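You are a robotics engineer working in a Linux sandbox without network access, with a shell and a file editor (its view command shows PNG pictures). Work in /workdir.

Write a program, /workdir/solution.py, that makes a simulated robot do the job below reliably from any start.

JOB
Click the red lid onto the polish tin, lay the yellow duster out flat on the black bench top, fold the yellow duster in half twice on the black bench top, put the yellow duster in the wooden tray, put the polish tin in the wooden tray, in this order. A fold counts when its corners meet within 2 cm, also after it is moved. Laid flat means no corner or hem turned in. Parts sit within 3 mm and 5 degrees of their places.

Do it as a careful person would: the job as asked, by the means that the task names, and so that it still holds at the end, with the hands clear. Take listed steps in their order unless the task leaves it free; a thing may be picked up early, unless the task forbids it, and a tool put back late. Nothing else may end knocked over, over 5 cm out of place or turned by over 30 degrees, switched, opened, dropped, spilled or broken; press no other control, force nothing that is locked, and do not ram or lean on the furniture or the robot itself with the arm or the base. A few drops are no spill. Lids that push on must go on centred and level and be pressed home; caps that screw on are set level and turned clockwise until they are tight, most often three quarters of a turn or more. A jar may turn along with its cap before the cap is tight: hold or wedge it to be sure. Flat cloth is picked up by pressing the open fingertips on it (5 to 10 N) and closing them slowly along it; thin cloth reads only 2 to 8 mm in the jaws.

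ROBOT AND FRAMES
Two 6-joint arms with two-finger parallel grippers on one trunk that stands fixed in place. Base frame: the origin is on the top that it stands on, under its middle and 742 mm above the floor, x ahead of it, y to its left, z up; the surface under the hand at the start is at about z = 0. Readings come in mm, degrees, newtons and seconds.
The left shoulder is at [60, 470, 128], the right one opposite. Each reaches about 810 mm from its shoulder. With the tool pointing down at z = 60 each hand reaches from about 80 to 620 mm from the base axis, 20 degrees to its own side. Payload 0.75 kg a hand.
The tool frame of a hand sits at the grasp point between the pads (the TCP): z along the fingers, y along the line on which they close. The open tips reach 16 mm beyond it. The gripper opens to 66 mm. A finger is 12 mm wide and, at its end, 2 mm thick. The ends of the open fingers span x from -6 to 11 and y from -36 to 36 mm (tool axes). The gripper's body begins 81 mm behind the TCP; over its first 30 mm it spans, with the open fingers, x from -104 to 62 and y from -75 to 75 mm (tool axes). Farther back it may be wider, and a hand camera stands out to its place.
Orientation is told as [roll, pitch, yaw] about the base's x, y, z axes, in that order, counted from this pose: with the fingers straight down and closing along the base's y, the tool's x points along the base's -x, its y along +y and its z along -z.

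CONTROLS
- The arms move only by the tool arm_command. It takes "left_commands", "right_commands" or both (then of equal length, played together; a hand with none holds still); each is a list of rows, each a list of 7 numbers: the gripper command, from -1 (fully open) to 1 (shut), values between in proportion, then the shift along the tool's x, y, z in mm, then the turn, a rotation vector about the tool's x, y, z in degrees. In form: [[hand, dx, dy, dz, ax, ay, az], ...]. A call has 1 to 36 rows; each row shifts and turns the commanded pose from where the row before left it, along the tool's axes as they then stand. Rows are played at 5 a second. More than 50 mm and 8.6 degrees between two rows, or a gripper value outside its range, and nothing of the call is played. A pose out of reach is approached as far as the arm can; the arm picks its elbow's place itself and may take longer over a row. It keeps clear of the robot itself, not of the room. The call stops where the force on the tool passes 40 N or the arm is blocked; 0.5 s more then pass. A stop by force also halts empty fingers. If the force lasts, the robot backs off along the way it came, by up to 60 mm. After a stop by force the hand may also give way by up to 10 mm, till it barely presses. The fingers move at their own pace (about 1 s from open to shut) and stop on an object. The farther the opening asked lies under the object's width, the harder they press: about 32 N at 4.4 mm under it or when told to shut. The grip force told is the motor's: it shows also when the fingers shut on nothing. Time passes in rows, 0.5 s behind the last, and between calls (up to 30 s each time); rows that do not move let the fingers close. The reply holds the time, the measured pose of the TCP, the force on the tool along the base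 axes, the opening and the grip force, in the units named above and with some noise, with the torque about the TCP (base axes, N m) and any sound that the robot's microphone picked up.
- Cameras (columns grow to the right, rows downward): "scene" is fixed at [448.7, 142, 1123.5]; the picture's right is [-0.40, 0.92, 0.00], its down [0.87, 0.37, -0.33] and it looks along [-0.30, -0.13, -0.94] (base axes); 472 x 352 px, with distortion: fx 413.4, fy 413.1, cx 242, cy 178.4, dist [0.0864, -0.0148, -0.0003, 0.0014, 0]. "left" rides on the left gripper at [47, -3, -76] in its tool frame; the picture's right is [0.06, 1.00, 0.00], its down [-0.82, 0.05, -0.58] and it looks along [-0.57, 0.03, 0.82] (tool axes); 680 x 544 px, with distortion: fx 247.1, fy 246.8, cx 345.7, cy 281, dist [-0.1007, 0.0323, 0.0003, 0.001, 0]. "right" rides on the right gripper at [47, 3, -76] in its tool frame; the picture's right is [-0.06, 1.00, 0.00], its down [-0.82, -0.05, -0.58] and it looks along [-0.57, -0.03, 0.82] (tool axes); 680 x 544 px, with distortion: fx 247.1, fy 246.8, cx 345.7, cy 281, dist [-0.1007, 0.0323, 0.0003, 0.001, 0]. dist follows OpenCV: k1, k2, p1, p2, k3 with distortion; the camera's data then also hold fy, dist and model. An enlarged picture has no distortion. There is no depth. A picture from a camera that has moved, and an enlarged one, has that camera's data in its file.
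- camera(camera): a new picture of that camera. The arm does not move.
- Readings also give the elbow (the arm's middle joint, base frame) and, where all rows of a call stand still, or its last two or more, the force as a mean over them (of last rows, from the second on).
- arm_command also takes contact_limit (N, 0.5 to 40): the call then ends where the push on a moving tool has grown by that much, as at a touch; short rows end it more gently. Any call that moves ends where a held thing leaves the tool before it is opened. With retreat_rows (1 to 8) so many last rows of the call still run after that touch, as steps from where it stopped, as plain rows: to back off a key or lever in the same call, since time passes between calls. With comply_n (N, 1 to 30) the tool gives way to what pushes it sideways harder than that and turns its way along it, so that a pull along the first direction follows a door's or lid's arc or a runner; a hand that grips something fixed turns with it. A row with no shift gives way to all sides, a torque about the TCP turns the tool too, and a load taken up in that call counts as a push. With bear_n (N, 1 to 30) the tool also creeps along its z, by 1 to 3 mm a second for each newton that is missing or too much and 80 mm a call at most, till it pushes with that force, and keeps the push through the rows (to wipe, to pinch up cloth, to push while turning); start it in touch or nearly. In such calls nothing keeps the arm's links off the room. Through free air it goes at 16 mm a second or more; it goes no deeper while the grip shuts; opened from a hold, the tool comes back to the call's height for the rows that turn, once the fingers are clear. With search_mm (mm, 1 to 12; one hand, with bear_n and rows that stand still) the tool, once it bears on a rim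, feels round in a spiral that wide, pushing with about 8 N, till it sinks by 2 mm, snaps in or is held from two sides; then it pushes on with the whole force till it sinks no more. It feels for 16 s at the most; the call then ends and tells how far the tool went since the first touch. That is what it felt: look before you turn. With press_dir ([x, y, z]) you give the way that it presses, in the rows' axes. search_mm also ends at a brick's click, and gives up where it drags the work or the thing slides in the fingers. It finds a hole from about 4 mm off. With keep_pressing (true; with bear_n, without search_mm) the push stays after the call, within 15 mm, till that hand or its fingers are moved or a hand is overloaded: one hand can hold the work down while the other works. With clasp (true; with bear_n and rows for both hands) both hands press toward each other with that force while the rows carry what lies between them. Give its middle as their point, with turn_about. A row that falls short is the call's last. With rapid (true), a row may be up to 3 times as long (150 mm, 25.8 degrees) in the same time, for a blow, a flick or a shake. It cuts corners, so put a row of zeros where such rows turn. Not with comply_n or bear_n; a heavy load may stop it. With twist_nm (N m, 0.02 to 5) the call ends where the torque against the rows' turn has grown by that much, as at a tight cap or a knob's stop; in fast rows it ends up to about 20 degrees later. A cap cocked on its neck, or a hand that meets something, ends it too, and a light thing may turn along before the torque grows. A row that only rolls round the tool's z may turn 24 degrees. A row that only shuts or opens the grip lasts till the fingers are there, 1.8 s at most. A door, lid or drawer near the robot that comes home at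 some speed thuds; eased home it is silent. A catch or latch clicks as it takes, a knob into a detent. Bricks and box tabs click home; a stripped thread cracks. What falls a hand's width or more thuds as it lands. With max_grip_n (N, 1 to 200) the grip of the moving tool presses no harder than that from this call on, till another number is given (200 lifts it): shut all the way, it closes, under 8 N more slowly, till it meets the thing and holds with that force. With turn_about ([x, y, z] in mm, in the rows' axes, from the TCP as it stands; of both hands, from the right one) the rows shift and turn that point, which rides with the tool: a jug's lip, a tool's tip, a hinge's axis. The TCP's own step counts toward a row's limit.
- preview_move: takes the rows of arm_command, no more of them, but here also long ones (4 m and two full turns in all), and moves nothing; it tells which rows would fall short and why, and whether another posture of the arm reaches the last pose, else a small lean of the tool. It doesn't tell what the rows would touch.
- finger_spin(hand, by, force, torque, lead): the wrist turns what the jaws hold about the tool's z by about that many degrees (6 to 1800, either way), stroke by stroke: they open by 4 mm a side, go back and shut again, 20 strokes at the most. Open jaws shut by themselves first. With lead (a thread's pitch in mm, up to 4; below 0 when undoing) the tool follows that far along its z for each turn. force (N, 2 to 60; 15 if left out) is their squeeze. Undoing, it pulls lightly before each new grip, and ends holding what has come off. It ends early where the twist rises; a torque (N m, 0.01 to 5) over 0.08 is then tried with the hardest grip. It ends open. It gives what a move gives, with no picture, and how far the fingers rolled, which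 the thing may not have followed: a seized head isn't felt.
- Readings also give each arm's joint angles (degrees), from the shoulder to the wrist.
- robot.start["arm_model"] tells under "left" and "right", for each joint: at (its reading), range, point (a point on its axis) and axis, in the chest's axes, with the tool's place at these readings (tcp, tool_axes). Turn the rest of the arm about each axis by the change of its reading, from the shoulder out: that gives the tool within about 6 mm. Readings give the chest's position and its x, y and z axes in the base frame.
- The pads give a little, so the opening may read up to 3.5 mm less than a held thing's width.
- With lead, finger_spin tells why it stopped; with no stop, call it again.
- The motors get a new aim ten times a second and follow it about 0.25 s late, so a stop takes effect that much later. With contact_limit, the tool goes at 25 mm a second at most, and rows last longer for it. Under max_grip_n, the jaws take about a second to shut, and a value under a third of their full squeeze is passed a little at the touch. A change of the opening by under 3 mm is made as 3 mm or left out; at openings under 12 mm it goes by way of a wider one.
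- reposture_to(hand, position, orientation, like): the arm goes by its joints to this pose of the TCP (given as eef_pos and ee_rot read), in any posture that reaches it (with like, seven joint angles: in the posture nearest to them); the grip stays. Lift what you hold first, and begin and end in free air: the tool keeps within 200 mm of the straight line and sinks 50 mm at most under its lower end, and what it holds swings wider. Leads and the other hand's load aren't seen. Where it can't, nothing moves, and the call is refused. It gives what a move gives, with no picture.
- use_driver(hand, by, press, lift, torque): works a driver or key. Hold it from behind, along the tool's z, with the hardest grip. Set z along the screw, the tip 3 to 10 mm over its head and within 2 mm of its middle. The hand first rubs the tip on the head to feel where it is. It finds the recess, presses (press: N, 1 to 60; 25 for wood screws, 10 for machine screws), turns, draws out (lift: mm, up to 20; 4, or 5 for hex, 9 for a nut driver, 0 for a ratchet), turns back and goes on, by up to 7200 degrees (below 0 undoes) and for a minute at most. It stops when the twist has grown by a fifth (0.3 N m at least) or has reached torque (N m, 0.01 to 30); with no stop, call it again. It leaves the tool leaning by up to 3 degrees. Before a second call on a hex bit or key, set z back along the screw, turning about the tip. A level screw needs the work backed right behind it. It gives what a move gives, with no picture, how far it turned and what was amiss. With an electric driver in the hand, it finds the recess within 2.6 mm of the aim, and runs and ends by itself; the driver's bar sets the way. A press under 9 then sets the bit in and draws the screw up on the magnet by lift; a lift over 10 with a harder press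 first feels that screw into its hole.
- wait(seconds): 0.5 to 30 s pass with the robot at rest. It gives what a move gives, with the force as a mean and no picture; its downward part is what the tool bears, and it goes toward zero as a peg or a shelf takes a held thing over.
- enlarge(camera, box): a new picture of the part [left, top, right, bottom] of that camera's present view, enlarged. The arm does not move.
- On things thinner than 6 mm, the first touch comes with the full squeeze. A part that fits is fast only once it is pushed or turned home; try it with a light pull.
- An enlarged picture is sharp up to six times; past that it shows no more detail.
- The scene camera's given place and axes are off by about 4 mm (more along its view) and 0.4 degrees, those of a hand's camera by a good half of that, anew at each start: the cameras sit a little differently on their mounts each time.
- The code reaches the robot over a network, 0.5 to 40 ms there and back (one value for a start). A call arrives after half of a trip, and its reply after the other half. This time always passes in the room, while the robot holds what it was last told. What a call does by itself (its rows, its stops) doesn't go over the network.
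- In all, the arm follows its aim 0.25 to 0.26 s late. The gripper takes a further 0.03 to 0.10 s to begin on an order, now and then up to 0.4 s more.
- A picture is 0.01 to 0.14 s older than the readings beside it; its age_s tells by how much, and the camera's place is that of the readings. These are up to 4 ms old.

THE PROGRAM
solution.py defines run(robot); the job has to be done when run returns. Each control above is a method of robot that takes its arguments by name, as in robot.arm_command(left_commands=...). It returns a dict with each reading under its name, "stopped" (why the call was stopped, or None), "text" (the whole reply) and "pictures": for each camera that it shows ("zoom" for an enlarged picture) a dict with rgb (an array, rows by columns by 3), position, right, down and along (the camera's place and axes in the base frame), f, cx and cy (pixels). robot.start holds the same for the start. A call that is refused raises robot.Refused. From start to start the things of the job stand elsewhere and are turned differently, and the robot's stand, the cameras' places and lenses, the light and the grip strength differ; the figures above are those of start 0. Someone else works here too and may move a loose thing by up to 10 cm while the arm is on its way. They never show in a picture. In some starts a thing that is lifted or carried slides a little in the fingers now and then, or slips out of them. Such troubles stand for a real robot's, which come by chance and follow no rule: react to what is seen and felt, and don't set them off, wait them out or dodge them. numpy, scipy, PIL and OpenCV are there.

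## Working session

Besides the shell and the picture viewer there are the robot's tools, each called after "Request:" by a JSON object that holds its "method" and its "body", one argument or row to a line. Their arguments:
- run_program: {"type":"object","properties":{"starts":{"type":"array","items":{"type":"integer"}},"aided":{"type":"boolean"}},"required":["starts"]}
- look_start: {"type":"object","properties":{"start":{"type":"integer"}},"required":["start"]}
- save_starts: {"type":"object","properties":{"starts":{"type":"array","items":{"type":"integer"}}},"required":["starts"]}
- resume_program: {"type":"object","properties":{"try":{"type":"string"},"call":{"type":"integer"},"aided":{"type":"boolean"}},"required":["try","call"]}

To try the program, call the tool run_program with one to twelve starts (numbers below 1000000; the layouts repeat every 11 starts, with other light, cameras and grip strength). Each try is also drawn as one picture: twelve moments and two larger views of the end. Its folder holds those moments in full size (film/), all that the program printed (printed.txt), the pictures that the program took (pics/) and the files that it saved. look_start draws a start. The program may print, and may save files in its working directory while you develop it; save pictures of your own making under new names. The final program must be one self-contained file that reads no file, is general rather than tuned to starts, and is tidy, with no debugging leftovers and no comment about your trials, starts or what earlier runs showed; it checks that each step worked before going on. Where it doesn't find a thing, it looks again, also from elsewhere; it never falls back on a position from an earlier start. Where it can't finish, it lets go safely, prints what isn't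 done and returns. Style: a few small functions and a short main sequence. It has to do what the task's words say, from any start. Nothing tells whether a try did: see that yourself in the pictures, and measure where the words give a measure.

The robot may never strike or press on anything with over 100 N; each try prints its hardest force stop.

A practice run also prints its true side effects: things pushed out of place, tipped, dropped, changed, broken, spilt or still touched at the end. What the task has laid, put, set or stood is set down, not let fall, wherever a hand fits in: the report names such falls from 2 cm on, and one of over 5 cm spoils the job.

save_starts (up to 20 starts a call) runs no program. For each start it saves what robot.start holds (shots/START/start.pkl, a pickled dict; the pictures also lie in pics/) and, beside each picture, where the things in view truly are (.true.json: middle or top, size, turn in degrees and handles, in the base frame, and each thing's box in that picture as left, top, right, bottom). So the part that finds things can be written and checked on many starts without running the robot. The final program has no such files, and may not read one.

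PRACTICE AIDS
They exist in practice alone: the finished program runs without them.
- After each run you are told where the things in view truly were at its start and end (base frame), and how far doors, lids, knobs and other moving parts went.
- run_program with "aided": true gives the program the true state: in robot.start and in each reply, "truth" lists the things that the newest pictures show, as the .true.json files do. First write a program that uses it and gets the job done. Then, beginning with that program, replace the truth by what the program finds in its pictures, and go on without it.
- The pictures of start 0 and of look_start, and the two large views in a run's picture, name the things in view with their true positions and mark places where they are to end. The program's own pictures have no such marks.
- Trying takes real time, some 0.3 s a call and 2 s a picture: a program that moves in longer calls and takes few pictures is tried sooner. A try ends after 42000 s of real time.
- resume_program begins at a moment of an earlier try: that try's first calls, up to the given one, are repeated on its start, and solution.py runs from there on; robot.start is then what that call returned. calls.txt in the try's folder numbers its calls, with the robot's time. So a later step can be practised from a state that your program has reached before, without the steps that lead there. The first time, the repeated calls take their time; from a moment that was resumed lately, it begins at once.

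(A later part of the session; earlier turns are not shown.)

```bash
cd /workdir; cat src/a_geometry.py src/b_calib.py src/c_rig.py
```

```text
"""Close the polish tin, lay the duster out, fold it twice and put both in the tray.

Lengths are in mm, angles in degrees and places in the base frame, with the bench top at z = 0.
A pose is a pair (point, rotation matrix) of a hand's tool.
"""
from collections import namedtuple
from itertools import permutations

import cv2
import numpy as np
from scipy.ndimage import gaussian_filter1d, maximum_filter1d
from scipy.optimize import least_squares
from scipy.spatial.transform import Rotation

HANDS = ("left", "right")
SHOULDER = {"left": np.array([60.0, 470, 128]), "right": np.array([60.0, -470, 128])}
UPPER_ARM, FOREARM, TOOL = np.array([60.0, 0, 300]), np.array([0.0, 0, 300]), 200.0
JOINT_LOW, JOINT_HIGH = (-165, -95, 36, -165, -95, -160), (165, 66, 168, 165, 118, 160)
X, Y, Z = np.eye(3)
FINGERS_DOWN = np.diag([-1.0, 1, -1])
FLANGE = np.array([[0.0, 0, 1], [0, 1, 0], [-1, 0, 0]])
TIP = 16.0  # the fingertips reach this far beyond the tool point
WIDEST = 66.0
BODY = np.array([(x, y, z) for x in (-104, -62, -20, 20, 62) for y in (-75, -38, 0, 38, 75) for z in (-81, -130)], float)


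class Trouble(Exception):
    """A step cannot be finished."""


# ---------------------------------------------------------------- geometry

def vec(*values):
    return np.array(values, float)


def norm(v):
    return np.linalg.norm(v, axis=-1)


def unit(v):
    return v / norm(v)[..., None]


def at(point, z):
    """The point's place on the bench, at height z."""
    return vec(point[0], point[1], z)


def turn(rotation_vector):
    return cv2.Rodrigues(np.radians(np.asarray(rotation_vector, float)))[0]


def turn_between(a, b):
    """Rotation vector from orientation a to b, in the axes of a."""
    return Rotation.from_matrix(a.T @ b).as_rotvec(degrees=True)


def bearing(v):
    return np.degrees(np.arctan2(v[1], v[0]))


def heading(angle):
    return turn(angle * Z) @ X


def wrap(angle):
    return (angle + 180) % 360 - 180


def aim(yaw, tilt=0.0, toward=None):
    """Fingers down with the camera looking along `yaw`, then leaned to point `toward` a bearing."""
    toward = yaw if toward is None else toward
    return turn(-tilt * heading(toward + 90)) @ turn(yaw * Z) @ FINGERS_DOWN


def outward(hand, point):
    return bearing(at(point, 0) - SHOULDER[hand])


def other(hand):
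    return "left" if hand == "right" else "right"


def forward(hand, q):
    """Tool pose for the six joint angles."""
    waist = turn(q[0] * Z)
    fore = waist @ turn((q[1] + q[2]) * Y)
    wrist = SHOULDER[hand] + waist @ turn(q[1] * Y) @ UPPER_ARM + fore @ FOREARM
    rot = fore @ turn(-90 * Y) @ turn(q[3] * X) @ turn(q[4] * Y) @ turn(q[5] * X) @ FLANGE
    return wrist + TOOL * rot[:, 2], rot


def inverse(hand, point, rot, roll=0.0):
    """Joint angles for a tool pose, in the wrist posture whose forearm roll is nearest to `roll`."""
    wrist = point - TOOL * rot[:, 2] - SHOULDER[hand]
    reach, upper, lower = norm(wrist[:2]), norm(UPPER_ARM), norm(FOREARM)
    spread = (upper ** 2 + wrist @ wrist - lower ** 2) / (2 * upper * norm(wrist))
    lean = np.arctan2(reach, wrist[2]) - np.arccos(np.clip(spread, -1, 1))
    fore = np.degrees(np.arctan2(reach - upper * np.sin(lean), wrist[2] - upper * np.cos(lean)))
    shoulder = np.degrees(lean - np.arctan2(UPPER_ARM[0], UPPER_ARM[2]))
    w = (turn(bearing(wrist) * Z) @ turn((fore - 90) * Y)).T @ rot @ FLANGE.T
    a, c = np.degrees(np.arctan2(w[1, 0], -w[2, 0])), np.degrees(np.arctan2(w[0, 1], w[0, 2]))
    b = np.degrees(np.arccos(np.clip(w[0, 0], -1, 1)))
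    if abs(wrap(a - roll)) > 90:
        a, b, c = wrap(a + 180), -b, wrap(c + 180)
    return vec(bearing(wrist), shoulder, fore - shoulder, a, b, c)


def reachable(hand, point, rot):
    q = inverse(hand, point, rot)
    return bool(np.all(q > JOINT_LOW) and np.all(q < JOINT_HIGH))


def fingertips(pose):
    return pose[0] + TIP * pose[1][:, 2]


def tipped(tip, rot):
    return tip - TIP * rot[:, 2], rot


def touching(spot, rot):
    """The pose in which the lowest part of the fingertips is at a spot."""
    lean = at(rot[:, 2], 0)
    return tipped(spot + 18 * lean + 12 * norm(lean) * Z, rot)


def backed(pose, way):
    return pose[0] - way * pose[1][:, 2], pose[1]


def raised(pose, way):
    return pose[0] + way * Z, pose[1]


def has_room(point, rot, fence=None):
    """Whether the gripper's body is clear of the leaning trunk, and in front of a plane (point, normal) if one is given."""
    body = point + BODY @ rot.T
    clear = norm(body[:, :2] + np.outer(0.24 * (body[:, 2] - 50), X[:2])).min() > 42
    return clear and (fence is None or ((body - fence[0]) @ fence[1]).min() > 5)


def reaching(hand, spot, yaw, towards=(), leans=range(0, 80, 4), fence=None, tilt=np.zeros(3)):
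    """The pose that touches a spot, leaned toward one of the bearings no more than the arm needs; None if there is none."""
    for lean in leans:
        for toward in (towards or [outward(hand, spot)])[:None if lean else 1]:
            pose = touching(spot, turn(tilt) @ aim(yaw, lean, toward))
            if has_room(*pose, fence) and reachable(hand, *pose):
                return pose
    return None


# ---------------------------------------------------------------- pictures

def lens(picture):
    matrix = np.array([[picture["f"], 0, picture["cx"]], [0, picture.get("fy", picture["f"]), picture["cy"]], [0, 0, 1]])
    return matrix, np.asarray(picture.get("dist", np.zeros(5)), float)


def camera_axes(picture):
    return np.column_stack([picture["right"], picture["down"], picture["along"]])


def placed(picture, position, axes):
    return {**picture, "position": position, "right": axes[:, 0], "down": axes[:, 1], "along": axes[:, 2]}


def project(picture, points):
    """Pixels of points; those beside or behind the camera fall far outside the picture."""
    local = (np.reshape(points, (-1, 3)) - picture["position"]) @ camera_axes(picture)
    matrix, (k1, k2, p1, p2, k3) = lens(picture)
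    ahead = local[:, 2] > 0.4 * norm(local)
    x, y = (local[:, :2] / np.where(ahead, local[:, 2], 1)[:, None]).T
    r2 = x * x + y * y
    k = 1 + r2 * (k1 + r2 * (k2 + r2 * k3))
    bent = np.column_stack([x * k + 2 * p1 * x * y + p2 * (r2 + 2 * x * x), y * k + p1 * (r2 + 2 * y * y) + 2 * p2 * x * y])
    return np.where(ahead[:, None], bent * matrix.diagonal()[:2] + matrix[:2, 2], -1e4)


def rays(picture, pixels):
    pixels = np.reshape(pixels, (-1, 1, 2)).astype(float)
    flat = cv2.undistortPointsIter(pixels, *lens(picture), None, None, (3, 40, 1e-6))[:, 0]
    return unit(np.column_stack([flat, np.ones(len(flat))]) @ camera_axes(picture).T)


def on_level(picture, pixels, z=0.0):
    """Where the pixels' rays meet the level plane at height z."""
    ways = rays(picture, pixels)
    return picture["position"] + ways * ((z - picture["position"][2]) / np.minimum(ways[:, 2:], -1e-3))


class Map:
    """A square grid on the bench, into which pictures are drawn as seen from straight above."""

    def __init__(self, middle, half, step):
        self.origin, self.step = np.asarray(middle[:2]) - half, step
        self.size = int(2 * half / step)
        self.places = self.place(np.stack(np.meshgrid(range(self.size), range(self.size)), -1))

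    def place(self, cells, z=0.0):
        flat = self.origin + np.asarray(cells, float) * self.step
        return np.concatenate([flat, np.full_like(flat[..., :1], z)], -1)

    def cell(self, points):
        return (np.asarray(points)[..., :2] - self.origin) / self.step

    def draw(self, picture, *layers, z=0.0):
        pixels = project(picture, self.places + z * Z).reshape(self.size, self.size, 2).astype(np.float32)
        return [cv2.remap(layer, pixels, None, cv2.INTER_LINEAR) for layer in layers]


def blur(image, sigma):
    return cv2.GaussianBlur(np.asarray(image, np.float32), (0, 0), sigma)


def disc(radius):
    return cv2.getStructuringElement(cv2.MORPH_ELLIPSE, (2 * int(radius) + 1,) * 2)


def patches(mask, least=1):
    """The connected parts of a mask with at least so many pixels, the largest first."""
    count, labels, stats, _ = cv2.connectedComponentsWithStats(mask.astype(np.uint8))
    return [labels == i for i in sorted(range(1, count), key=lambda i: -stats[i, 4]) if stats[i, 4] >= least]


def outline(mask):
    contours = cv2.findContours(mask.astype(np.uint8), cv2.RETR_EXTERNAL, cv2.CHAIN_APPROX_NONE)[0]
    return max(contours, key=len)[:, 0].astype(float)


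def past_fingers(picture):
    """Mask of the pixels that the open fingers leave free; all of them for the scene camera."""
    height, width = picture["rgb"].shape[:2]
    if picture["camera"] == "scene":
        return np.ones((height, width), np.uint8)
    rim = [(-1.8, -1.6), (1.8, -1.6), (1.8, -0.12), (1.1, -0.1), (0.3, -0.31), (0.24, -0.08), (0.55, 0.82), (0.68, 1.3),
           (-0.68, 1.3), (-0.57, 0.82), (-0.24, -0.08), (-0.29, -0.31), (-1.15, -0.14), (-1.8, -0.15)]
    matrix = lens(picture)[0]
    return cv2.fillPoly(np.zeros((height, width), np.uint8), [np.int32(rim * matrix.diagonal()[:2] + matrix[:2, 2])], 1)


# ---------------------------------------------------------------- calibration

class Calibration:
    """What lies between the readings and the truth: joint zeros, sag, arm bases and camera mounts."""

    ARM = vec(1.5, 1, 1.5, 4, 3, 2, 0.5, 0.5, 0.5, 10, 10, 10, 0.5, 0.5, 1.5, 1.5, 1.5, 0.2, 0.2, 0.2)
    SCENE = vec(4, 4, 6, 0.4, 0.4, 0.4)
    COUNT = 2 * len(ARM) + len(SCENE)

    def __init__(self, values=None):
        self.values = np.zeros(self.COUNT) if values is None else values
        left, right, scene = np.split(self.values * np.r_[self.ARM, self.ARM, self.SCENE], [len(self.ARM), 2 * len(self.ARM)])
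        self.arm = {hand: np.split(errors, [6, 9, 12, 14]) for hand, errors in zip(HANDS, (left, right))}
        self.mount = {"scene": scene, **{hand: self.arm[hand][4] for hand in HANDS}}

    def joint_error(self, hand, q):
        zeros, sag = self.arm[hand][:2]
        upper, fore, tool = np.sin(np.radians([q[1] + 11, q[1] + q[2], q[1] + q[2] + q[4]]))
        return zeros + vec(0, sag[0] * (upper + fore), sag[1] * fore, 0, sag[2] * tool, 0)

    def true_pose(self, hand, q):
        """Where the tool is when its joints read q."""
        point, rot = forward(hand, q + self.joint_error(hand, q))
        shift, lean = self.arm[hand][2], turn([*self.arm[hand][3], 0])
        return SHOULDER[hand] + shift + lean @ (point - SHOULDER[hand]), lean @ rot

    def joints_for(self, hand, point, rot, roll=0.0):
        """What the joints must read for the tool to be at this pose."""
        shift, lean = self.arm[hand][2], turn([*self.arm[hand][3], 0])
        q = inverse(hand, SHOULDER[hand] + lean.T @ (point - shift - SHOULDER[hand]), lean.T @ rot, roll)
        return q - self.joint_error(hand, q)

    def correct(self, picture):
        """The picture with its camera's true place and axes."""
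        camera, (position, axes) = picture["camera"], picture["mount"]
        position, axes = position + self.mount[camera][:3], turn(self.mount[camera][3:]) @ axes
        if camera == "scene":
            return placed(picture, position, axes)
        point, rot = self.true_pose(camera, picture["joints"])
        return placed(picture, point + rot @ position, rot @ axes)


def bench_grain(picture, grid):
    """The bench top's faint scratches and smudges on the grid, and the mask of where they show."""
    rgb = blur(picture["rgb"], 0.7)
    top = rgb.max(2)
    plain = (top - rgb.min(2) < 0.4 * top + 4) & (top > 12) & (top < 170)
    shade, seen = grid.draw(picture, np.log(rgb.mean(2) + 5), plain * np.float32(past_fingers(picture)))
    sharp = norm(grid.places - picture["position"]) ** 2 < 3.5 * picture["position"][2] * picture["f"]
    smooth = cv2.morphologyEx(shade, cv2.MORPH_GRADIENT, disc(2)) < 0.3
    parts = patches(cv2.erode(np.uint8((seen > 0.99) & sharp & smooth), disc(2)), 1500)
    mask = np.float32(sum(parts, np.zeros(shade.shape)))

    def mean(image, sigma):
        return blur(image * mask, sigma) / (blur(mask, sigma) + 1e-6)

    grain = (mean(shade, 0.9) - mean(shade, 5)) * mask
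    return np.clip(grain / np.sqrt(mean(grain ** 2, 10) + 0.004 ** 2), -3, 3), mask


def match_grain(first, second, search, half=16):
    """Rows (x1, y1, x2, y2) of grid cells that show the same spot in two views."""
    (grain, mask), (target, target_mask) = first, second
    size = (2 * half + 1,) * 2
    shared = (cv2.blur(mask, size) > 0.85) & (cv2.blur(target_mask, size) > 0.5)
    energy = np.pad(cv2.boxFilter(target ** 2, -1, size, normalize=False), search + half) + 100
    grain, target, pairs = np.pad(grain, search + half), np.pad(target, search + half), []
    for y, x in np.argwhere(shared[::16, ::16]) * 16 + search + half:
        patch = grain[y - half:y + half + 1, x - half:x + half + 1]
        window = target[y - half - search:y + half + search + 1, x - half - search:x + half + search + 1]
        score = cv2.matchTemplate(window, patch, cv2.TM_CCORR)
        score /= np.sqrt((patch ** 2).sum() * energy[y - search:y + search + 1, x - search:x + search + 1] + 1e-6)
        v, u = np.unravel_index(score.argmax(), score.shape)
        if score[v, u] > 0.4 and 0 < min(u, v) and max(u, v) < 2 * search:
            fine = [(a - c) / (2 * (a - 2 * b + c)) for a, b, c in (score[v, u - 1:u + 2], score[v - 1:v + 2, u])]
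            pairs.append(vec(x, y, x + u - search + fine[0], y + v - search + fine[1]) - search - half)
    if len(pairs) >= 6:
        pairs = np.array(pairs)
        warp, good = cv2.estimateAffine2D(pairs[:, :2].copy(), pairs[:, 2:].copy(), ransacReprojThreshold=2.5)
        if warp is not None and good.sum() >= 6 and np.abs(warp[:, :2] - np.eye(2)).max() < 0.3:
            return pairs[good[:, 0] > 0]
    return np.zeros((0, 4))


def shared_spots(pictures, grid, search):
    """For each spot of the bench that two pictures share: both their numbers and rays (camera axes)."""
    grains = [bench_grain(picture, grid) for picture in pictures]
    numbers, ways = [np.zeros((0, 2), int)], [np.zeros((0, 2, 3))]
    for i, j in zip(*np.triu_indices(len(pictures), 1)):
        pairs = match_grain(grains[i], grains[j], search)
        pairs = pairs[::1 + len(pairs) // 40]
        numbers.append(np.tile((i, j), (len(pairs), 1)))
        ways.append(np.stack([(grid.place(cells) - pictures[k]["position"]) @ camera_axes(pictures[k])
                              for k, cells in ((i, pairs[:, :2]), (j, pairs[:, 2:]))], 1))
    return np.concatenate(numbers), np.concatenate(ways)


def fit_calibration(pictures, middle):
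    """The calibration under which all pictures agree on the bench, and how many spots each camera shares."""
    calibration, grid = Calibration(), Map(middle, 330, 1.5)
    heights = vec(*(picture["position"][2] for picture in pictures))
    postures = [(picture["camera"], picture["joints"]) for picture in pictures if picture["camera"] in HANDS]
    read = np.array([forward(*posture)[0] for posture in postures])

    def gaps(trial):
        views = [trial.correct(picture) for picture in pictures]
        origin = np.array([view["position"] for view in views])[numbers]
        way = np.einsum("nkij,nkj->nki", np.array([camera_axes(view) for view in views])[numbers], ways)
        spot = origin[..., :2] - way[..., :2] * origin[..., 2:] / way[..., 2:]
        return (spot[:, 0] - spot[:, 1]) * (heights[numbers] / origin[..., 2]).mean(1, keepdims=True)

    def misfit(values, scale):
        trial = Calibration(values)
        gap = gaps(trial)
        drift = np.array([trial.true_pose(*posture)[0] for posture in postures]) - read
        return np.r_[(0.5 * gap / np.sqrt(1 + norm(gap)[:, None] / scale)).ravel(), drift.ravel() / 10, values]

    for search in (44, 24, 8):
        numbers, ways = shared_spots([calibration.correct(picture) for picture in pictures], grid, search)
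        calibration = Calibration(least_squares(misfit, calibration.values, args=(search / 16,), max_nfev=12).x)
    agreeing = [pictures[k]["camera"] for k in numbers[norm(gaps(calibration)) < 2].ravel()]
    return calibration, {camera: agreeing.count(camera) for camera in (*HANDS, "scene")}


# ---------------------------------------------------------------- the robot

def row(a, b, opening):
    """The row of an arm command that leads from pose a to pose b."""
    return [round(float(v), 4) for v in (1 - 2 * opening / WIDEST, *a[1].T @ (b[0] - a[0]), *turn_between(a[1], b[1]))]


class Rig:
    """The two arms and three cameras, moved and read in true coordinates."""

    PLAY = vec(0.33, 0.46, 0.42, 0.15, 0.12, 0.25)  # how far friction keeps each joint behind its command

    def __init__(self, robot):
        self.robot, self.reading, self.calibration = robot, dict(robot.start), Calibration()
        self.command, self.heard = {hand: self.joints(hand) for hand in HANDS}, ""
        self.opening = {hand: WIDEST if self.width(hand) > 60 else 0.0 for hand in HANDS}
        self.scene = self.tagged("scene", robot.start["pictures"].get("scene") or robot.camera(camera="scene")["pictures"]["scene"])

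    def read_pose(self, hand):
        rot = Rotation.from_euler("xyz", self.reading[hand + "_ee_rot"], degrees=True).as_matrix() @ FINGERS_DOWN
        return vec(*self.reading[hand + "_eef_pos"]), rot

    def joints(self, hand):
        roll = self.reading[hand + "_joint angles"][4] * (-1 if hand == "left" else 1)
        return inverse(hand, *self.read_pose(hand), roll)

    def pose(self, hand):
        return self.calibration.true_pose(hand, self.joints(hand))

    def width(self, hand):
        return self.reading[hand + "_gripper_width"]

    def tagged(self, camera, picture):
        point, rot = (np.zeros(3), np.eye(3)) if camera == "scene" else self.read_pose(camera)
        mount = rot.T @ (picture["position"] - point), rot.T @ camera_axes(picture)
        joints = None if camera == "scene" else self.joints(camera)
        return self.calibration.correct({**picture, "camera": camera, "mount": mount, "joints": joints})

    def look(self, camera):
        reply = self.robot.camera(camera=camera)
        self.reading.update(reply)
        picture = self.tagged(camera, reply["pictures"][camera])
        if camera == "scene":
            self.scene = picture
        return picture

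    def look_at(self, middle, half):
        """The scene camera's enlarged picture of a square of the bench."""
        scene = self.calibration.correct(self.scene)
        pixels = project(scene, [middle + half * heading(angle) for angle in range(0, 360, 45)])
        size = vec(*scene["rgb"].shape[1::-1])
        low = np.clip(pixels.min(0), 0, size - 24)
        box = [int(v) for v in (*low, *np.clip(pixels.max(0), low + 24, size))]
        return self.tagged("scene", self.robot.enlarge(camera="scene", box=box)["pictures"]["zoom"])

    def play(self, tracks, rest=0, **options):
        """Send each hand along its track of (joint angles, opening), one entry a row. True if nothing stopped it."""
        rows, ends = {}, {}
        for hand, track in tracks.items():
            before, rows[hand] = self.joints(hand), []
            lag, pose = self.command[hand] - before, forward(hand, self.command[hand])
            for q, opening in track:
                lag, before = np.clip(lag + 5 * wrap(q - before), -self.PLAY, self.PLAY), q
                last, pose = pose, forward(hand, q + lag)
                rows[hand].append(row(last, pose, opening))
            rows[hand] += [row(pose, pose, track[-1][1])] * rest
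            ends[hand], self.opening[hand] = before + lag, track[-1][1]
        finished = self.send(rows, **options)
        for hand in tracks:
            lag = np.clip(wrap(ends[hand] - self.joints(hand)), -self.PLAY, self.PLAY)
            self.command[hand] = self.joints(hand) + lag * finished
        return finished

    def send(self, rows, **options):
        steps = np.concatenate(list(rows.values()))
        if norm(steps[:, 1:4]).max() > 49.5 or norm(steps[:, 4:]).max() > 8.5:
            options["rapid"] = True
        for first in range(0, len(next(iter(rows.values()))), 36):
            self.reading.update(self.robot.arm_command(**{hand + "_commands": r[first:first + 36] for hand, r in rows.items()}, **options))
            self.heard += " ".join(line for line in self.reading["text"].splitlines() if line.startswith("heard"))
            if self.reading["stopped"]:
                return False
        return True

    def move(self, paths, pace=45.0, ease=False, rest=0, **options):
        """Move hands together in straight lines through their poses, at `pace` mm a row. A third entry sets the opening."""
        now = {hand: (*self.pose(hand), self.opening[hand]) for hand in paths}
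        tracks = {hand: [(self.joints(hand), None)] for hand in paths}
        for goals in zip(*paths.values()):
            goals = {hand: (*goal, now[hand][2])[:3] for hand, goal in zip(paths, goals)}
            twist = {hand: turn_between(now[hand][1], goals[hand][1]) for hand in paths}
            length = max(max(norm(goals[hand][0] - now[hand][0]) / pace, norm(twist[hand]) / max(pace / 4, 6)) for hand in paths)
            shares = np.linspace(0, 1, int(np.ceil(length * (1.3 if ease else 1) + 1e-6)) + 1)[1:]
            for share in shares - np.sin(2 * np.pi * shares) / 10 if ease else shares:
                for hand, (point, rot, _) in now.items():
                    pose = point + share * (goals[hand][0] - point), rot @ turn(share * twist[hand])
                    tracks[hand].append((self.calibration.joints_for(hand, *pose, tracks[hand][-1][0][3]), goals[hand][2]))
            now = goals
        return self.play({hand: track[1:] for hand, track in tracks.items()}, rest, **options)

    def swing(self, goals, pace=70.0, rest=0):
        """Move hands together to their poses by turning each joint evenly, for long ways through free air."""
        starts = {hand: self.joints(hand) for hand in goals}
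        ends = {hand: self.calibration.joints_for(hand, *goal[:2]) for hand, goal in goals.items()}
        length = 1.0
        for hand in goals:
            poses = [forward(hand, q) for q in np.linspace(starts[hand], ends[hand], 9)]
            for (a, rot_a), (b, rot_b) in zip(poses, poses[1:]):
                length = max(length, 8 * norm(b - a) / pace, 32 * norm(turn_between(rot_a, rot_b)) / pace)
        shares = np.linspace(0, 1, int(np.ceil(length)) + 2)[1:]
        shares -= np.sin(2 * np.pi * shares) / 16
        return self.play({hand: [(starts[hand] + share * (ends[hand] - starts[hand]), (*goal, self.opening[hand])[2]) for share in shares]
                          for hand, goal in goals.items()}, rest)

    def settle(self, goals, within=2.0, tries=3):
        """Correct the hands' poses till they are within so many mm of their goals. True if they are."""
        for left in range(tries, -1, -1):
            off = {hand: [goal] for hand, goal in goals.items() if norm(self.pose(hand)[0] - goal[0]) > within}
            if not off or not left:
                return not off
            self.move(off)

    def nudge(self, paths, **options):
        """Move hands by the steps between their poses, one a row: for hands that press on something and lag their command."""
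        rows = {}
        for hand, path in paths.items():
            read = [forward(hand, self.calibration.joints_for(hand, *pose[:2], self.joints(hand)[3])) for pose in path]
            openings = [(*pose, self.opening[hand])[2] for pose in path[1:]]
            rows[hand], self.opening[hand] = [row(*step) for step in zip(read, read[1:], openings)], openings[-1]
        self.send(rows, **options)
        self.command.update({hand: self.joints(hand) for hand in paths})

    def grip(self, hands, opening, rows=1, **options):
        """Set the fingers' opening and stand still for so many rows."""
        self.opening.update({hand: opening for hand in hands})
        self.send({hand: [[1 - 2 * opening / WIDEST] + [0] * 6] * rows for hand in hands}, **options)

    def lift(self, hands, way=24):
        """Take hands that have been pressing straight up."""
        self.nudge({hand: [raised(self.pose(hand), z) for z in np.linspace(0, way, 4)] for hand in hands})
```

```bash
cd /workdir; cat src/d_setup.py src/e_find.py src/f_tin.py
```

```text
# ---------------------------------------------------------------- getting ready

def side(hand):
    return 1 if hand == "left" else -1


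def parked(hand):
    return vec(280, 490 * side(hand), 220), aim(0), WIDEST


def rise(rig, height=130.0):
    """Bring hands that are low straight up."""
    low = {hand: [(at(point, height), rot)] for hand in HANDS for point, rot in [rig.pose(hand)] if point[2] < height - 30}
    for hand, [(point, rot)] in low.items():
        if not reachable(hand, point, rot):
            low[hand] = [(point - 50 * heading(outward(hand, point)), rot)]
    if low:
        rig.move(low)


def park(rig, rest=0):
    rise(rig)
    away = {hand: parked(hand) for hand in HANDS if norm(rig.pose(hand)[0] - parked(hand)[0]) > 20 or rig.opening[hand] < WIDEST}
    if away:
        rig.swing(away, rest=rest)


def tour(rig):
    """Pictures of the free part of the bench, from many postures and with all cameras."""
    s = side(rig.near)
    stops = {rig.near: [(300, 320, 230, 0, 0, 0), (260, 220, 150, -70, 0, 0), (290, 80, 150, -60, 0, 0), (260, 60, 280, 0, 25, 0),
                        (210, 130, 160, 0, 45, 0), (230, 170, 170, 30, 35, 70), (240, 200, 150, 70, 0, 0), (280, 260, 200, 20, -20, 20)],
             rig.far: [(270, -60, 250, 0, 10, 0), (260, 0, 150, -60, 0, 0), (250, 20, 170, -20, 35, -50), (250, 130, 150, 0, 40, 0),
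                       (250, 60, 280, 20, 35, 0), (250, 20, 150, 60, 10, 0), (290, -20, 190, 30, 30, 50)]}
    pictures = [rig.look_at(vec(x, y * s, 0), 130) for x, y in ((250, 30), (250, 250), (120, 150))]
    for hand in stops:
        for x, y, z, yaw, tilt, toward in stops[hand]:
            point = vec(x, y * s, z)
            rig.swing({hand: (point, aim(outward(hand, point) - s * yaw, tilt, outward(hand, point) - s * toward))}, rest=2)
            pictures.append(rig.look(hand))
        rig.swing({hand: parked(hand)})
    return pictures


def calibrate(rig):
    pictures = []
    for _ in range(2):
        pictures += tour(rig)
        rig.calibration, shared = fit_calibration(pictures, vec(220, 130 * side(rig.near)))
        if min(shared.values()) > 100:
            return
    raise Trouble("the cameras do not agree on where the bench is")


def get_ready(rig):
    """The duster is worked on beside the tray: the hand on that side is the near one, the hand on the tray's side the far one."""
    park(rig, rest=2)
    tray, _ = search(rig, find_tray, "tray")
    rig.near, rig.far = HANDS if tray[1] < 0 else HANDS[::-1]
    park(rig)
    calibrate(rig)


# ---------------------------------------------------------------- finding things

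def coloured(picture, hues, saturations, darkest):
    """Mask of a colour, ending where the colour has faded by half."""
    hue, saturation, value = cv2.split(cv2.cvtColor(blur(picture["rgb"], 0.8) / 255, cv2.COLOR_RGB2HSV))
    mask = (hues[0] < wrap(hue)) & (wrap(hue) < hues[1]) & (saturations[0] < saturation) & (saturation <= saturations[1]) & (value > darkest)
    strength = saturation * value * mask
    inner = cv2.erode(np.uint8(mask), disc(2)) > 0
    return inner | (strength > 0.5 * cv2.dilate(strength, disc(2)))


RED, WAX, YELLOW, WOOD = ((-18, 10), (0.3, 1), 0.1), ((20, 56), (0.33, 1), 0.16), ((26, 60), (0.56, 1), 0.16), ((22, 52), (0.2, 0.62), 0.42)
Round = namedtuple("Round", "name colour radius low top")  # the coloured part, a disc from height `low` to `top`
LID, TIN = Round("red lid", RED, 28.3, 1, 12.5), Round("polish tin", WAX, 23.3, 34, 35)
CLOSED_TIN = Round("closed tin", RED, 28.3, 27, 38.5)
LOOSE_LID = Round("lid on the tin", RED, 28.3, 33, 44)
HELD_LID_RADIUS = 27.9
TRAY = vec(320, 240)


def fit_round(picture, pixels, thing):
    """Middle and radius of the upright disc with this outline, and the share of the outline that fits it."""
    upper, lower = (on_level(picture, pixels, z)[:, :2] for z in (thing.top, thing.low))
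    grain = norm(at(upper.mean(0), thing.top) - picture["position"]) / picture["f"]

    def misfit(circle):
        share = np.clip(((circle[:2] - upper) * (lower - upper)).sum(1) / (norm(lower - upper) ** 2 + 1e-9), 0, 1)
        return norm(upper + share[:, None] * (lower - upper) - circle[:2]) - circle[2] + grain / 2

    fit = least_squares(misfit, [*upper.mean(0), thing.radius], loss="cauchy", f_scale=grain)
    return at(fit.x, thing.top), fit.x[2], np.mean(np.abs(fit.fun) < 0.5 + grain)


def find_round(picture, thing, slack=0.18, least=0.7):
    """The middle of the thing's top and its radius, if the picture shows it whole."""
    found = []
    for patch in patches(cv2.morphologyEx(np.uint8(coloured(picture, *thing.colour)), cv2.MORPH_OPEN, disc(1)), 50):
        pixels = outline(patch)
        spread = np.ptp(on_level(picture, pixels, thing.top), axis=0)[:2] / (2 * thing.radius)
        if 0.6 < spread.min() and spread.max() < 1.6:
            middle, radius, share = fit_round(picture, pixels, thing)
            around = project(picture, [middle + 2 * thing.radius * heading(angle) for angle in range(0, 360, 15)])
            bright = cv2.remap(picture["rgb"].max(2), np.float32(around)[None], None, cv2.INTER_NEAREST)
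            distinct = thing.colour is RED or np.median(bright) < 140
            if abs(radius / thing.radius - 1) < slack and share > least and distinct and -230 < middle[0] < 560:
                found.append((share, middle, radius))
    return max(found, key=lambda entry: entry[0])[1:] if found else None


def find_tray(picture):
    """The middle of the tray and the bearing of its length."""
    grid = Map((200, 0), 600, 4)
    light = coloured(picture, *WOOD) + 0.7 * coloured(picture, *YELLOW)
    wood, dark = grid.draw(picture, np.float32(light.clip(0, 1)), np.float32(picture["rgb"].max(2) < 110), z=20)
    offsets = np.abs(np.stack([Map((0, 0), 242, 4).places @ turn(angle * Z) for angle in range(0, 180, 2)])[..., :2]) - TRAY / 2
    best = 0.55, None
    for angle, beyond in zip(range(0, 180, 2), offsets.max(-1)):
        inside, around = np.float32(beyond < 0), np.float32((beyond > 6) & (beyond < 30))
        score = cv2.filter2D(wood, -1, inside / inside.sum()) * np.sqrt(np.abs(cv2.filter2D(dark, -1, around / around.sum())))
        if score.max() > best[0]:
            best = score.max(), (grid.place(np.unravel_index(score.argmax(), score.shape)[::-1]) + vec(2, 2, 0), angle)
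    return best[1]


def yellow(picture):
    """Mask of the duster's colour, without the duller and redder shade of wood."""
    mask = coloured(picture, *YELLOW)
    hue, saturation, _ = cv2.split(cv2.cvtColor(blur(picture["rgb"], 0.8) / 255, cv2.COLOR_RGB2HSV))
    return mask & (hue * saturation > 0.67 * np.percentile(np.append((hue * saturation)[mask], 0), 70))


def find_duster(picture, z=3.0):
    """The outline of the duster, as points on the level z."""
    for patch in patches(cv2.morphologyEx(np.uint8(yellow(picture)), cv2.MORPH_OPEN, disc(1)), 100)[:3]:
        points = on_level(picture, outline(patch), z)
        if 3500 < area(points) < 130000 and -260 < points[:, 0].mean() < 580:
            return points
    return None


def area(points):
    return cv2.contourArea(np.float32(points[:, :2]))


def depth(points, spot):
    """How far a spot lies inside an outline."""
    return cv2.pointPolygonTest(np.float32(points[:, :2]), (float(spot[0]), float(spot[1])), True)


def search(rig, finder, what):
    """What the finder makes of the first picture that shows it: from the scene camera, then from the hands, moved about."""
    for x, y, yaw in ((None,) * 3, (250, 170, 0), (130, 560, 0), (330, 330, 90), (120, 200, -90)):
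        if x is not None:
            rise(rig)
            points = {hand: vec(x, y * side(hand), 260) for hand in HANDS}
            rig.swing({hand: (point, aim(outward(hand, point) + yaw * side(hand))) for hand, point in points.items()}, rest=3)
        for camera in ("scene", *HANDS):
            found = finder(rig.look(camera))
            if found is not None:
                return found
    raise Trouble(f"the {what} is nowhere to be seen")


# ---------------------------------------------------------------- the tin

def facing(hand, point):
    return aim(outward(hand, point))


def sight(rig, hand, thing, place=None):
    """Hover over a round thing till the hand's camera has it right below. The middle of its top."""
    for _ in range(6):
        if place is None:
            park(rig)
            place = search(rig, lambda picture: find_round(picture, thing), thing.name)[0]
        hover = at(place, thing.top + 60), facing(hand, place), WIDEST
        if norm(rig.pose(hand)[0] - hover[0]) > 90 or norm((rig.pose(hand)[0] - place)[:2]) > 20:
            rise(rig)
            rig.swing({hand: (at(place, 130), *hover[1:])})
        rig.move({hand: [hover]}, pace=25, ease=True, rest=2)
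        found = find_round(rig.look(hand), thing, 0.1, 0.6)
        if found and norm(found[0] - place) < 15:
            return found[0]
        place = found and found[0]
    raise Trouble(f"the {thing.name} cannot be made out from above")


def holds_round(rig, hand):
    return 50 < rig.width(hand) < 61


def take(rig, hand, thing, height, place=None):
    """Close the fingers round a thing, their tips at this height. The middle of its top."""
    for _ in range(4):
        place = sight(rig, hand, thing, place)
        above, down = [tipped(at(place, z), facing(hand, place)) for z in (thing.top + 8, height)]
        rig.move({hand: [above]}, pace=20, ease=True)
        rig.settle({hand: above}, 1.5, 5)
        rig.move({hand: [down]}, pace=8)
        if rig.settle({hand: down}, 2.5, 2):
            rig.grip([hand], 0)
            if holds_round(rig, hand):
                return place
            rig.grip([hand], WIDEST)
    raise Trouble(f"the {thing.name} cannot be grasped")


def carry(rig, hand, goal):
    """Lift what the hand holds to the height of a pose, and take it over there. True if it is still held."""
    point, rot = rig.pose(hand)
    rig.move({hand: [(at(point, goal[0][2]), rot)]}, pace=15)
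    if holds_round(rig, hand):
        rig.move({hand: [goal]}, pace=30, rest=2)
    return holds_round(rig, hand)


def set_down(rig, hand, spot, height):
    """Carry what the hand holds with the fingertips at `height`, lower them to a spot and let go."""
    if carry(rig, hand, tipped(at(spot, height), aim(0))):
        rig.move({hand: [tipped(spot, aim(0))]}, pace=8, ease=True)
        rig.grip([hand], WIDEST)


def lid_in_hand(rig, hand, picture, held):
    """The middle of the held lid's top in the tool's axes, starting from a guess."""
    point, rot = rig.pose(hand)
    top = (point + rot @ held)[2]
    found = find_round(picture, LID._replace(low=top - 11.5, top=top), least=0.5)
    if found is None:
        return held
    return rot.T @ (picture["position"] + (found[0] - picture["position"]) * HELD_LID_RADIUS / found[1] - point)


def seat_lid(rig, hand, tin, held):
    """Lower the held lid onto the tin. True if it went over the neck rather than landing on the rim."""
    rot = facing(hand, tin)
    high, over, entering, down = [(at(tin, top) - rot @ held, rot) for top in (64, 53, 46.5, 41.5)]
    rig.move({hand: [high, over]}, pace=18)
    rig.settle({hand: over}, 0.9, 8)
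    rig.move({hand: [entering]}, pace=3)
    rig.move({hand: [down]}, pace=3)
    return holds_round(rig, hand) and rig.pose(hand)[0][2] < down[0][2] + 2.1


def lay_lid_aside(rig, hand, tin):
    """Put the held lid on the bench beside the tin."""
    set_down(rig, hand, at(tin + 110 * unit(at(vec(260, 300 * side(hand), 0) - tin, 0)), 2), 55)


def put_lid_on(rig, hand, miss):
    """Take the lid and set it on the tin; where that fails, try again so far off the middle. True if it sits there."""
    tin = sight(rig, hand, TIN)
    lid = take(rig, hand, LID, 3.0)
    point, rot = rig.pose(hand)
    held = rot.T @ (lid - point) * vec(1, 0, 1)
    offsets = [0 * miss, miss, -miss]
    for _ in range(6):
        if not offsets or not carry(rig, hand, tipped(at(tin + 56 * heading(outward(hand, tin)), 62), facing(hand, tin))):
            break
        picture = rig.look(hand)
        found = find_round(picture, TIN)
        expected, tin = tin, (found or search(rig, lambda view: find_round(view, TIN), TIN.name))[0]
        if found and norm(tin - expected) < 8 and seat_lid(rig, hand, tin + offsets.pop(0), lid_in_hand(rig, hand, picture, held)):
            rig.grip([hand], WIDEST)
            return True
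    if holds_round(rig, hand):
        lay_lid_aside(rig, hand, tin)
    return False


def clicked(rig):
    return "snap" in rig.heard or "click" in rig.heard


def press_lid(rig, hand):
    """Press on the middle of the lid with the shut fingers, unless it sits askew. True if it clicked."""
    lid = sight(rig, hand, CLOSED_TIN, at(rig.pose(hand)[0], CLOSED_TIN.top))
    over = *tipped(lid + 6 * Z, facing(hand, lid)), 0.0
    rig.move({hand: [(*raised(over, 15), 0.0)]}, pace=10, rest=2)
    rig.settle({hand: over}, 2)
    for force in (5, 14, 22, 30):
        rig.grip([hand], 0, 5, bear_n=force)
        if clicked(rig) or fingertips(rig.pose(hand))[2] > lid[2] + 5.5:
            break
    rig.lift([hand], 60)
    return clicked(rig)


def close_tin(rig):
    hand, rig.heard = rig.near, ""
    for attempt in range(6):
        if put_lid_on(rig, hand, 1.6 * heading(67 * attempt)):
            if press_lid(rig, hand) or press_lid(rig, hand):
                return
            lay_lid_aside(rig, hand, take(rig, hand, LOOSE_LID, 35.0, at(rig.pose(hand)[0], LOOSE_LID.top)))
    raise Trouble("the lid has not clicked")


def find_tin(rig):
    park(rig)
    return search(rig, lambda picture: find_round(picture, CLOSED_TIN), CLOSED_TIN.name)[0]


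def move_tin(rig, hand, place, goal, lift):
    """Stand the closed tin at a goal, lifting it by so much on the way."""
    take(rig, hand, CLOSED_TIN, 16.0, place)
    set_down(rig, hand, goal + 15 * Z, 16 + lift)


def clear_bench(rig):
    """Stand the tin out of the duster's way."""
    for _ in range(5):
        tin = find_tin(rig)
        if tin[1] * side(rig.near) > 490:
            return
        move_tin(rig, rig.near, tin, vec(280, 540 * side(rig.near), 0), 12)
    raise Trouble("the tin is still in the duster's way")
```

```bash
cd /workdir; cat src/g_shape.py src/h_handle.py
```

```text
# ---------------------------------------------------------------- the duster's shape

SIDE = 314.0  # the duster's side
Edge = namedtuple("Edge", "worth a b length")  # a stretch of the outline, counter-clockwise from a to b


def evened(points):
    """An outline made counter-clockwise and smooth, with a point every 2 mm."""
    points = gaussian_filter1d(points[::1 if cv2.contourArea(np.float32(points[:, :2]), True) > 0 else -1], 1.0, axis=0, mode="wrap")
    way = np.r_[0, np.cumsum(norm(np.diff(points, axis=0)))]
    return np.column_stack([np.interp(np.arange(0, way[-1], 2), way, column) for column in (points * vec(1, 1, 0)).T])


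def survey(rig, z=3.0):
    """With the hands out of the way, the duster's outline."""
    park(rig, rest=2)
    rough = search(rig, lambda picture: find_duster(picture, z), "duster")
    middle, radius = cv2.minEnclosingCircle(np.float32(rough[:, :2]))
    points = find_duster(rig.look_at(at(middle, 0), radius + 35), z)
    return evened(rough if points is None or area(points) < 0.6 * area(rough) else points)


def undisturbed(rig):
    """Whether the scene camera shows no duster where its last picture showed bare bench."""
    before = rig.scene
    bare = cv2.erode(np.uint8((before["rgb"].max(2) < 140) & ~coloured(before, *YELLOW)), disc(2)) > 0
    return (coloured(rig.look("scene"), *YELLOW) & bare).sum() < 150


def cover(points):
    """The share of the whole duster's area that an outline holds."""
    return area(points) / SIDE ** 2


def bends(points, reach):
    """How far the outline turns at each point, seen over so many mm to either side."""
    before, after = points - np.roll(points, reach // 2, 0), np.roll(points, -reach // 2, 0) - points
    return wrap(bearing(after.T) - bearing(before.T))


def kinks(points):
    """The numbers of the points at which the outline turns, and how much each looks like a corner of the duster."""
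    bend = bends(points, 16)
    found = np.flatnonzero((np.abs(bend) == maximum_filter1d(np.abs(bend), 13, mode="wrap")) & (np.abs(bend) > 22))
    legs = np.minimum(*(norm(points[np.roll(found, step)] - points[found]) for step in (1, -1)))
    square = np.interp(bends(points, 40)[found], (52, 78, 95, 135), (0, 1, 1, 0))
    return found, square * np.interp(bend[found], (40, 68), (0, 1)) * np.interp(legs, (30, 80), (0.6, 1))


def edge_along(stretch, likeness):
    """A stretch of the outline, worth the more the longer and straighter it is and the more its ends look like corners."""
    a, b = stretch[0], stretch[-1]
    length = norm(b - a)
    wave = np.abs((stretch - a) @ np.cross(unit(b - a), Z)).max()
    if length > SIDE + 14:
        a, b = (a, a + (b - a) * 280 / length) if likeness[0] > likeness[1] else (b + (a - b) * 280 / length, b)
        likeness, length = [0.5 * max(likeness), 0], 280
    whole = min(likeness) > 0.4 and length > SIDE - 30
    worth = length / SIDE * (0.2 + sum(likeness)) * (0.15 + np.exp(-(wave / (8 + 0.04 * length)) ** 2))
    return Edge(worth, a, b, min(length + 10, SIDE - 3) if whole else length)


def edges(points):
    """The stretches between kinks of the outline that two hands can take."""
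    found, likeness = kinks(points)
    stretches = {(i, j): np.roll(points, -found[i], 0)[:(found[j] - found[i]) % len(points) + 1] for i, j in permutations(range(len(found)), 2)}
    return [edge_along(stretch, likeness[list(ends)]) for ends, stretch in stretches.items()
            if norm(stretch[-1] - stretch[0]) > max(135, 1.5 * len(stretch))]


def frame(points):
    """The corners of the smallest rectangle round an outline."""
    return np.column_stack([cv2.boxPoints(cv2.minAreaRect(np.float32(points[:, :2]))), np.zeros(4)])


def corners(points):
    """The four points of a roughly rectangular outline that reach farthest into the corners of its frame."""
    box = frame(points)
    ways = unit(box - np.roll(box, 1, 0)) + unit(box - np.roll(box, -1, 0))
    return points[(points @ ways.T).argmax(0)]


def by_hand(rig, quad):
    """The corners of a rectangle in pairs, by the hand on whose side they lie."""
    return dict(zip((rig.far, rig.near), np.split(quad[np.argsort(quad[:, 1] * side(rig.near))], 2)))


def sides(quad):
    return norm(quad - np.roll(quad, 1, 0))


def squared(points):
    """The points at which the straightened sides of a roughly rectangular outline meet."""
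    quad, lines = corners(points), []
    for a, b in zip(quad, np.roll(quad, 1, 0)):
        along, aside = (points - a) @ (b - a) / norm(b - a) ** 2, (points - a) @ np.cross(unit(b - a), Z)
        dx, dy, x, y = cv2.fitLine(np.float32(points[(abs(along - 0.5) < 0.36) & (abs(aside) < 50), :2]), cv2.DIST_HUBER, 0, 0.01, 0.01)[:, 0]
        lines.append(np.cross(vec(x, y, 1), vec(x + dx, y + dy, 1)))
    meetings = np.cross(lines, np.roll(lines, 1, 0))
    return meetings / meetings[:, 2:] - Z


def whole_square(points):
    """The corners of the whole duster, laid over a nearly flat outline."""
    quad = squared(points)
    angle = np.degrees(np.angle((((quad - quad.mean(0)) @ [1, 1j, 0]) ** 4).sum())) / 4
    return np.array([quad.mean(0) + SIDE / np.sqrt(2) * heading(angle + k) for k in range(0, 360, 90)])


def is_flat(points):
    """Whether the outline is the whole square, with no corner or hem missing."""
    if cover(points) < 0.955:
        return False
    quad = squared(points)
    return sides(quad).min() > SIDE - 14 and min(depth(points, corner) for corner in quad) > -14


def is_folded(points, length, width):
    """Whether the outline fills a rectangle no larger than well met corners make it."""
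    short, long = np.sort(sides(frame(points))[:2])
    return short < width + 12 and long < length + 13 and area(points) > 0.9 * length * width


# ---------------------------------------------------------------- handling the duster

FRONT = 394.0  # no fingertip presses farther ahead than this
BACK, LANE = 76.0, 26.0  # the duster is laid out ahead of x = BACK, from LANE beside the trunk's middle outward
OVERHANG, ROCK = 80.0, 3.0  # how far held corners are let down beyond the bench's front; how far a pressing hand is rolled
Pinch = namedtuple("Pinch", "opening force slant", defaults=[0])
# An edge or crease, known by its middle and the way it faces, is lifted, turned by `twist` and laid down along that way.
# So much cloth is `hanging` from it; that first meets the bench at `touch` and is drawn on by `drag`; the hands `tilt` back.
Drape = namedtuple("Drape", "middle facing twist touch hanging drag tilt", defaults=[0])


def pinch_spot(points, target, closing, opening, margin):
    """The spot nearest to a target at which both open fingertips are on the cloth; None if there is none near."""
    grid = Map(target, 90, 1)
    cloth = cv2.fillPoly(np.zeros((grid.size,) * 2, np.uint8), [np.int32(grid.cell(points).round())], 1)
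    room = cv2.distanceTransform(cloth * (grid.places[..., 0] < FRONT + margin), cv2.DIST_L2, 3)
    free = np.ones(room.shape, bool)
    for offset in [a * heading(closing) + b * heading(closing + 90) for a in (-opening / 2 - 2, opening / 2 + 2) for b in (-6, 6)]:
        free &= cv2.warpAffine(room, np.column_stack([np.eye(2), -offset[:2]]), room.shape) > margin
    spots = grid.places[free]
    return spots[norm(spots - target).argmin()] if len(spots) and norm(spots - target).min() < 55 else None


def holds_cloth(rig, hand):
    return rig.width(hand) > 0.4


def hover(rig, poses, opening, within=2.5):
    """Bring the opened fingers to just above their poses."""
    above = {hand: backed(pose, 90) for hand, pose in poses.items()}
    rig.swing({hand: (point - 25 * heading(outward(hand, point)) * (not reachable(hand, point, rot)), rot, opening) for hand, (point, rot) in above.items()})
    rig.move({hand: [backed(pose, 40), raised(pose, 12)] for hand, pose in poses.items()}, pace=20, ease=True)
    rig.settle({hand: raised(pose, 11) for hand, pose in poses.items()}, within)


def pressing(rig, hands, force, slant=0):
    """The options of a call in which hands that lean alike press downward."""
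    down = turn(slant * Y) @ -np.mean([rig.read_pose(hand)[1][2] for hand in hands], 0)
    return {"bear_n": force, "press_dir": down.tolist()}


def rock(rig, angles, press):
    """Roll pressing hands about the middle of their fingertips, so that one tip bears more. The heights of those middles."""
    paths = {}
    for hand, angle in angles.items():
        pose = rig.pose(hand)
        paths[hand] = [pose] + [tipped(fingertips(pose), turn(angle * unit(np.cross(pose[1][:, 1], Z))) @ pose[1])] * 2
    rig.nudge(paths, keep_pressing=True, **press)
    return vec(*(fingertips(rig.pose(hand))[2] for hand in angles))


def press_and_shut(rig, draws, pinch):
    """Press the open fingers down, rock them to feel at which roll both tips bear alike, and shut them as the hands are drawn aside."""
    press = pressing(rig, draws, pinch.force, pinch.slant)
    rig.grip(draws, pinch.opening, 5, keep_pressing=True, **press)
    one, another = (rock(rig, dict.fromkeys(draws, angle), press) for angle in (ROCK, -2 * ROCK))
    rock(rig, dict(zip(draws, ROCK - np.clip(np.degrees((one - another) / (pinch.opening + 2)), -ROCK, ROCK))), press)
    steps = ((0, 1), (0.25, 1), (0.45, 0.8), (0.65, 0.6), (0.85, 0.4), (1, 0), (1, 0))
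    rig.nudge({hand: [(point + way * draw, rot, width * pinch.opening) for way, width in steps]
               for hand, draw in draws.items() for point, rot in [rig.pose(hand)]}, **press)
    if pinch.force > 15:
        rig.grip(draws, 0, 6, **{**press, "bear_n": 4})


def pinch_up(rig, poses, pinch, middle=None):
    """From just above, pinch the cloth and lift it a little. True if every hand holds.

    So as not to drag the cloth, a fingertip that is nearer to its middle is kept still: the hand moves inward as the fingers shut.
    """
    rig.move({hand: [raised(pose, 3)] for hand, pose in poses.items()}, pace=8)
    middle = np.mean([point for point, _ in poses.values()], 0) if middle is None else middle
    draws = {hand: np.clip((middle - point) @ rot[:, 1] / (0.7 * norm(middle - point) + 1), -1, 1) * rot[:, 1] * pinch.opening / 2
             for hand, (point, rot) in poses.items()}
    alike = np.ptp([rot[2] for _, rot in poses.values()], axis=0).max() < 0.3
    for group in [draws] if alike else [{hand: draw} for hand, draw in draws.items()]:
        press_and_shut(rig, group, pinch)
    rig.lift(poses)
    return all(holds_cloth(rig, hand) for hand in poses)


def let_go(rig, hands, opening=50):
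    rig.grip(hands, opening)
    rig.move({hand: [backed(rig.pose(hand), 70)] for hand in hands}, pace=25)


def follow(rig, paths, pace, rest=0):
    """Move through the poses; where the cloth leaves a hand on the way, go on to the last of them."""
    if not rig.move(paths, pace, rest=rest):
        rig.move({hand: path[-1:] for hand, path in paths.items()}, pace, rest=rest)


def trail(rig, hand, start, end):
    """Hang the held duster from one place, draw it down along the bench to another and let go."""
    point, rot = rig.pose(hand)
    up = [at(point, 130), *np.linspace(at(point, 200), start, 5)[1:]]
    tips = [*up, *np.linspace(start, at(end, 18), 9)[1:]]
    roll = wrap(bearing(-rot[:, 0]) - outward(hand, point))
    poses = [reaching(hand, tip, outward(hand, tip) + roll * 0.6 ** k) for k, tip in enumerate(tips)]
    if rig.move({hand: [pose for pose in poses[:len(up)] if pose]}, pace=40, rest=5) and holds_cloth(rig, hand):
        rig.move({hand: [pose for pose in poses[len(up):] if pose]}, pace=30)
    let_go(rig, [hand])


def stations(drape):
    """On the way up and down: the edge's middle, its twist, how steeply the cloth hangs from it and the hands' share of the tilt."""
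    way, length = turn(drape.twist * Z) @ drape.facing, drape.hanging
    top, end = drape.touch - 15 * way, length + drape.drag
    up = [(at(drape.middle + share * (top - drape.middle), height * (length + 24)), share * drape.twist, slope, 0)
          for share, height, slope in ((0, 0.25, 0), (0.1, 0.6, 60), (0.3, 0.9, 90), (0.55, 1, 90), (0.8, 1, 90), (1, 1, 90))]
    down = [(at(drape.touch + ahead * way, z), drape.twist, slope, tilt)
            for ahead, z, slope, tilt in ((22, length - 12, 90, 0.2), (22 + 0.35 * length, 0.8 * length, 75, 0.4),
                                          (0.72 * end, 0.44 * length, 50, 0.8), (end - 22, 30, 20, 1), (end, 13, 0, 1))]
    return up, down


def plan_hand(hand, drape, spot, closing, yaw, opening, stretch, lean=0):
    """The poses in which a hand pinches, rises, lays down and leaves; None if it cannot."""
    line = np.cross(drape.facing, Z)
    line *= np.sign(line @ (spot - drape.middle))
    gather = 0.375 * opening * np.abs(np.array([line, drape.facing]) @ heading(closing))
    aside, behind = (spot - drape.middle) @ line - gather[0] + stretch, gather[1] - (spot - drape.middle) @ drape.facing
    up, down = stations(drape)
    away = [(down[-1][0] + turn(drape.twist * Z) @ (ahead * gather[1] / (0.375 * opening) * drape.facing) + z * Z, drape.twist, 0, tilt)
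            for ahead, z, tilt in ((11, 0, 0.6), (23, 0, 0.2), (30, 18, 0), (30, 75, 0))]
    poses = [reaching(hand, spot, yaw, (yaw, yaw + 180), range(lean, 48, 2), (drape.middle + gather[0] * line, line))]
    for middle, twist, slope, tilt in up + down + away:
        if poses[-1] is None:
            break
        out, way = (turn(twist * Z) @ v for v in (line, drape.facing))
        tip = middle + aside * out - behind * (np.cos(np.radians(slope)) * way + np.sin(np.radians(slope)) * Z)
        towards = [bearing(-out), *(outward(hand, tip) + vec(0, -35, 35)), bearing(-tip)]
        poses.append(first(reaching(hand, tip, yaw + twist + slack, towards, range(lean, 64, 4), (middle, out), tilt * drape.tilt * np.cross(Z, way))
                           for slack in (0, -20, 20)))
    if poses[-1] is None or np.abs(np.diff([inverse(hand, *pose) for pose in poses], axis=0)).max() > 90:
        return None
    return poses[0], poses[1:1 + len(up)], poses[1 + len(up):-4], [(*pose, width) for pose, width in zip(poses[-4:], (30, 60, 60, 60))]


def yaws_for(hand, spot, closing):
    """Both ways of closing the fingers along a bearing, the easier first."""
    return sorted((closing + 90, closing - 90), key=lambda yaw: abs(wrap(yaw - outward(hand, spot))))


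def first(options):
    return next((option for option in options if option is not None), None)


def lay_down(rig, plan):
    """Lift the pinched cloth, let it hang, lay it down and leave it."""
    follow(rig, {hand: poses[1] for hand, poses in plan.items()}, 35, rest=3)
    follow(rig, {hand: poses[2] for hand, poses in plan.items()}, 24)
    rig.move({hand: poses[3] for hand, poses in plan.items()}, pace=16)
```

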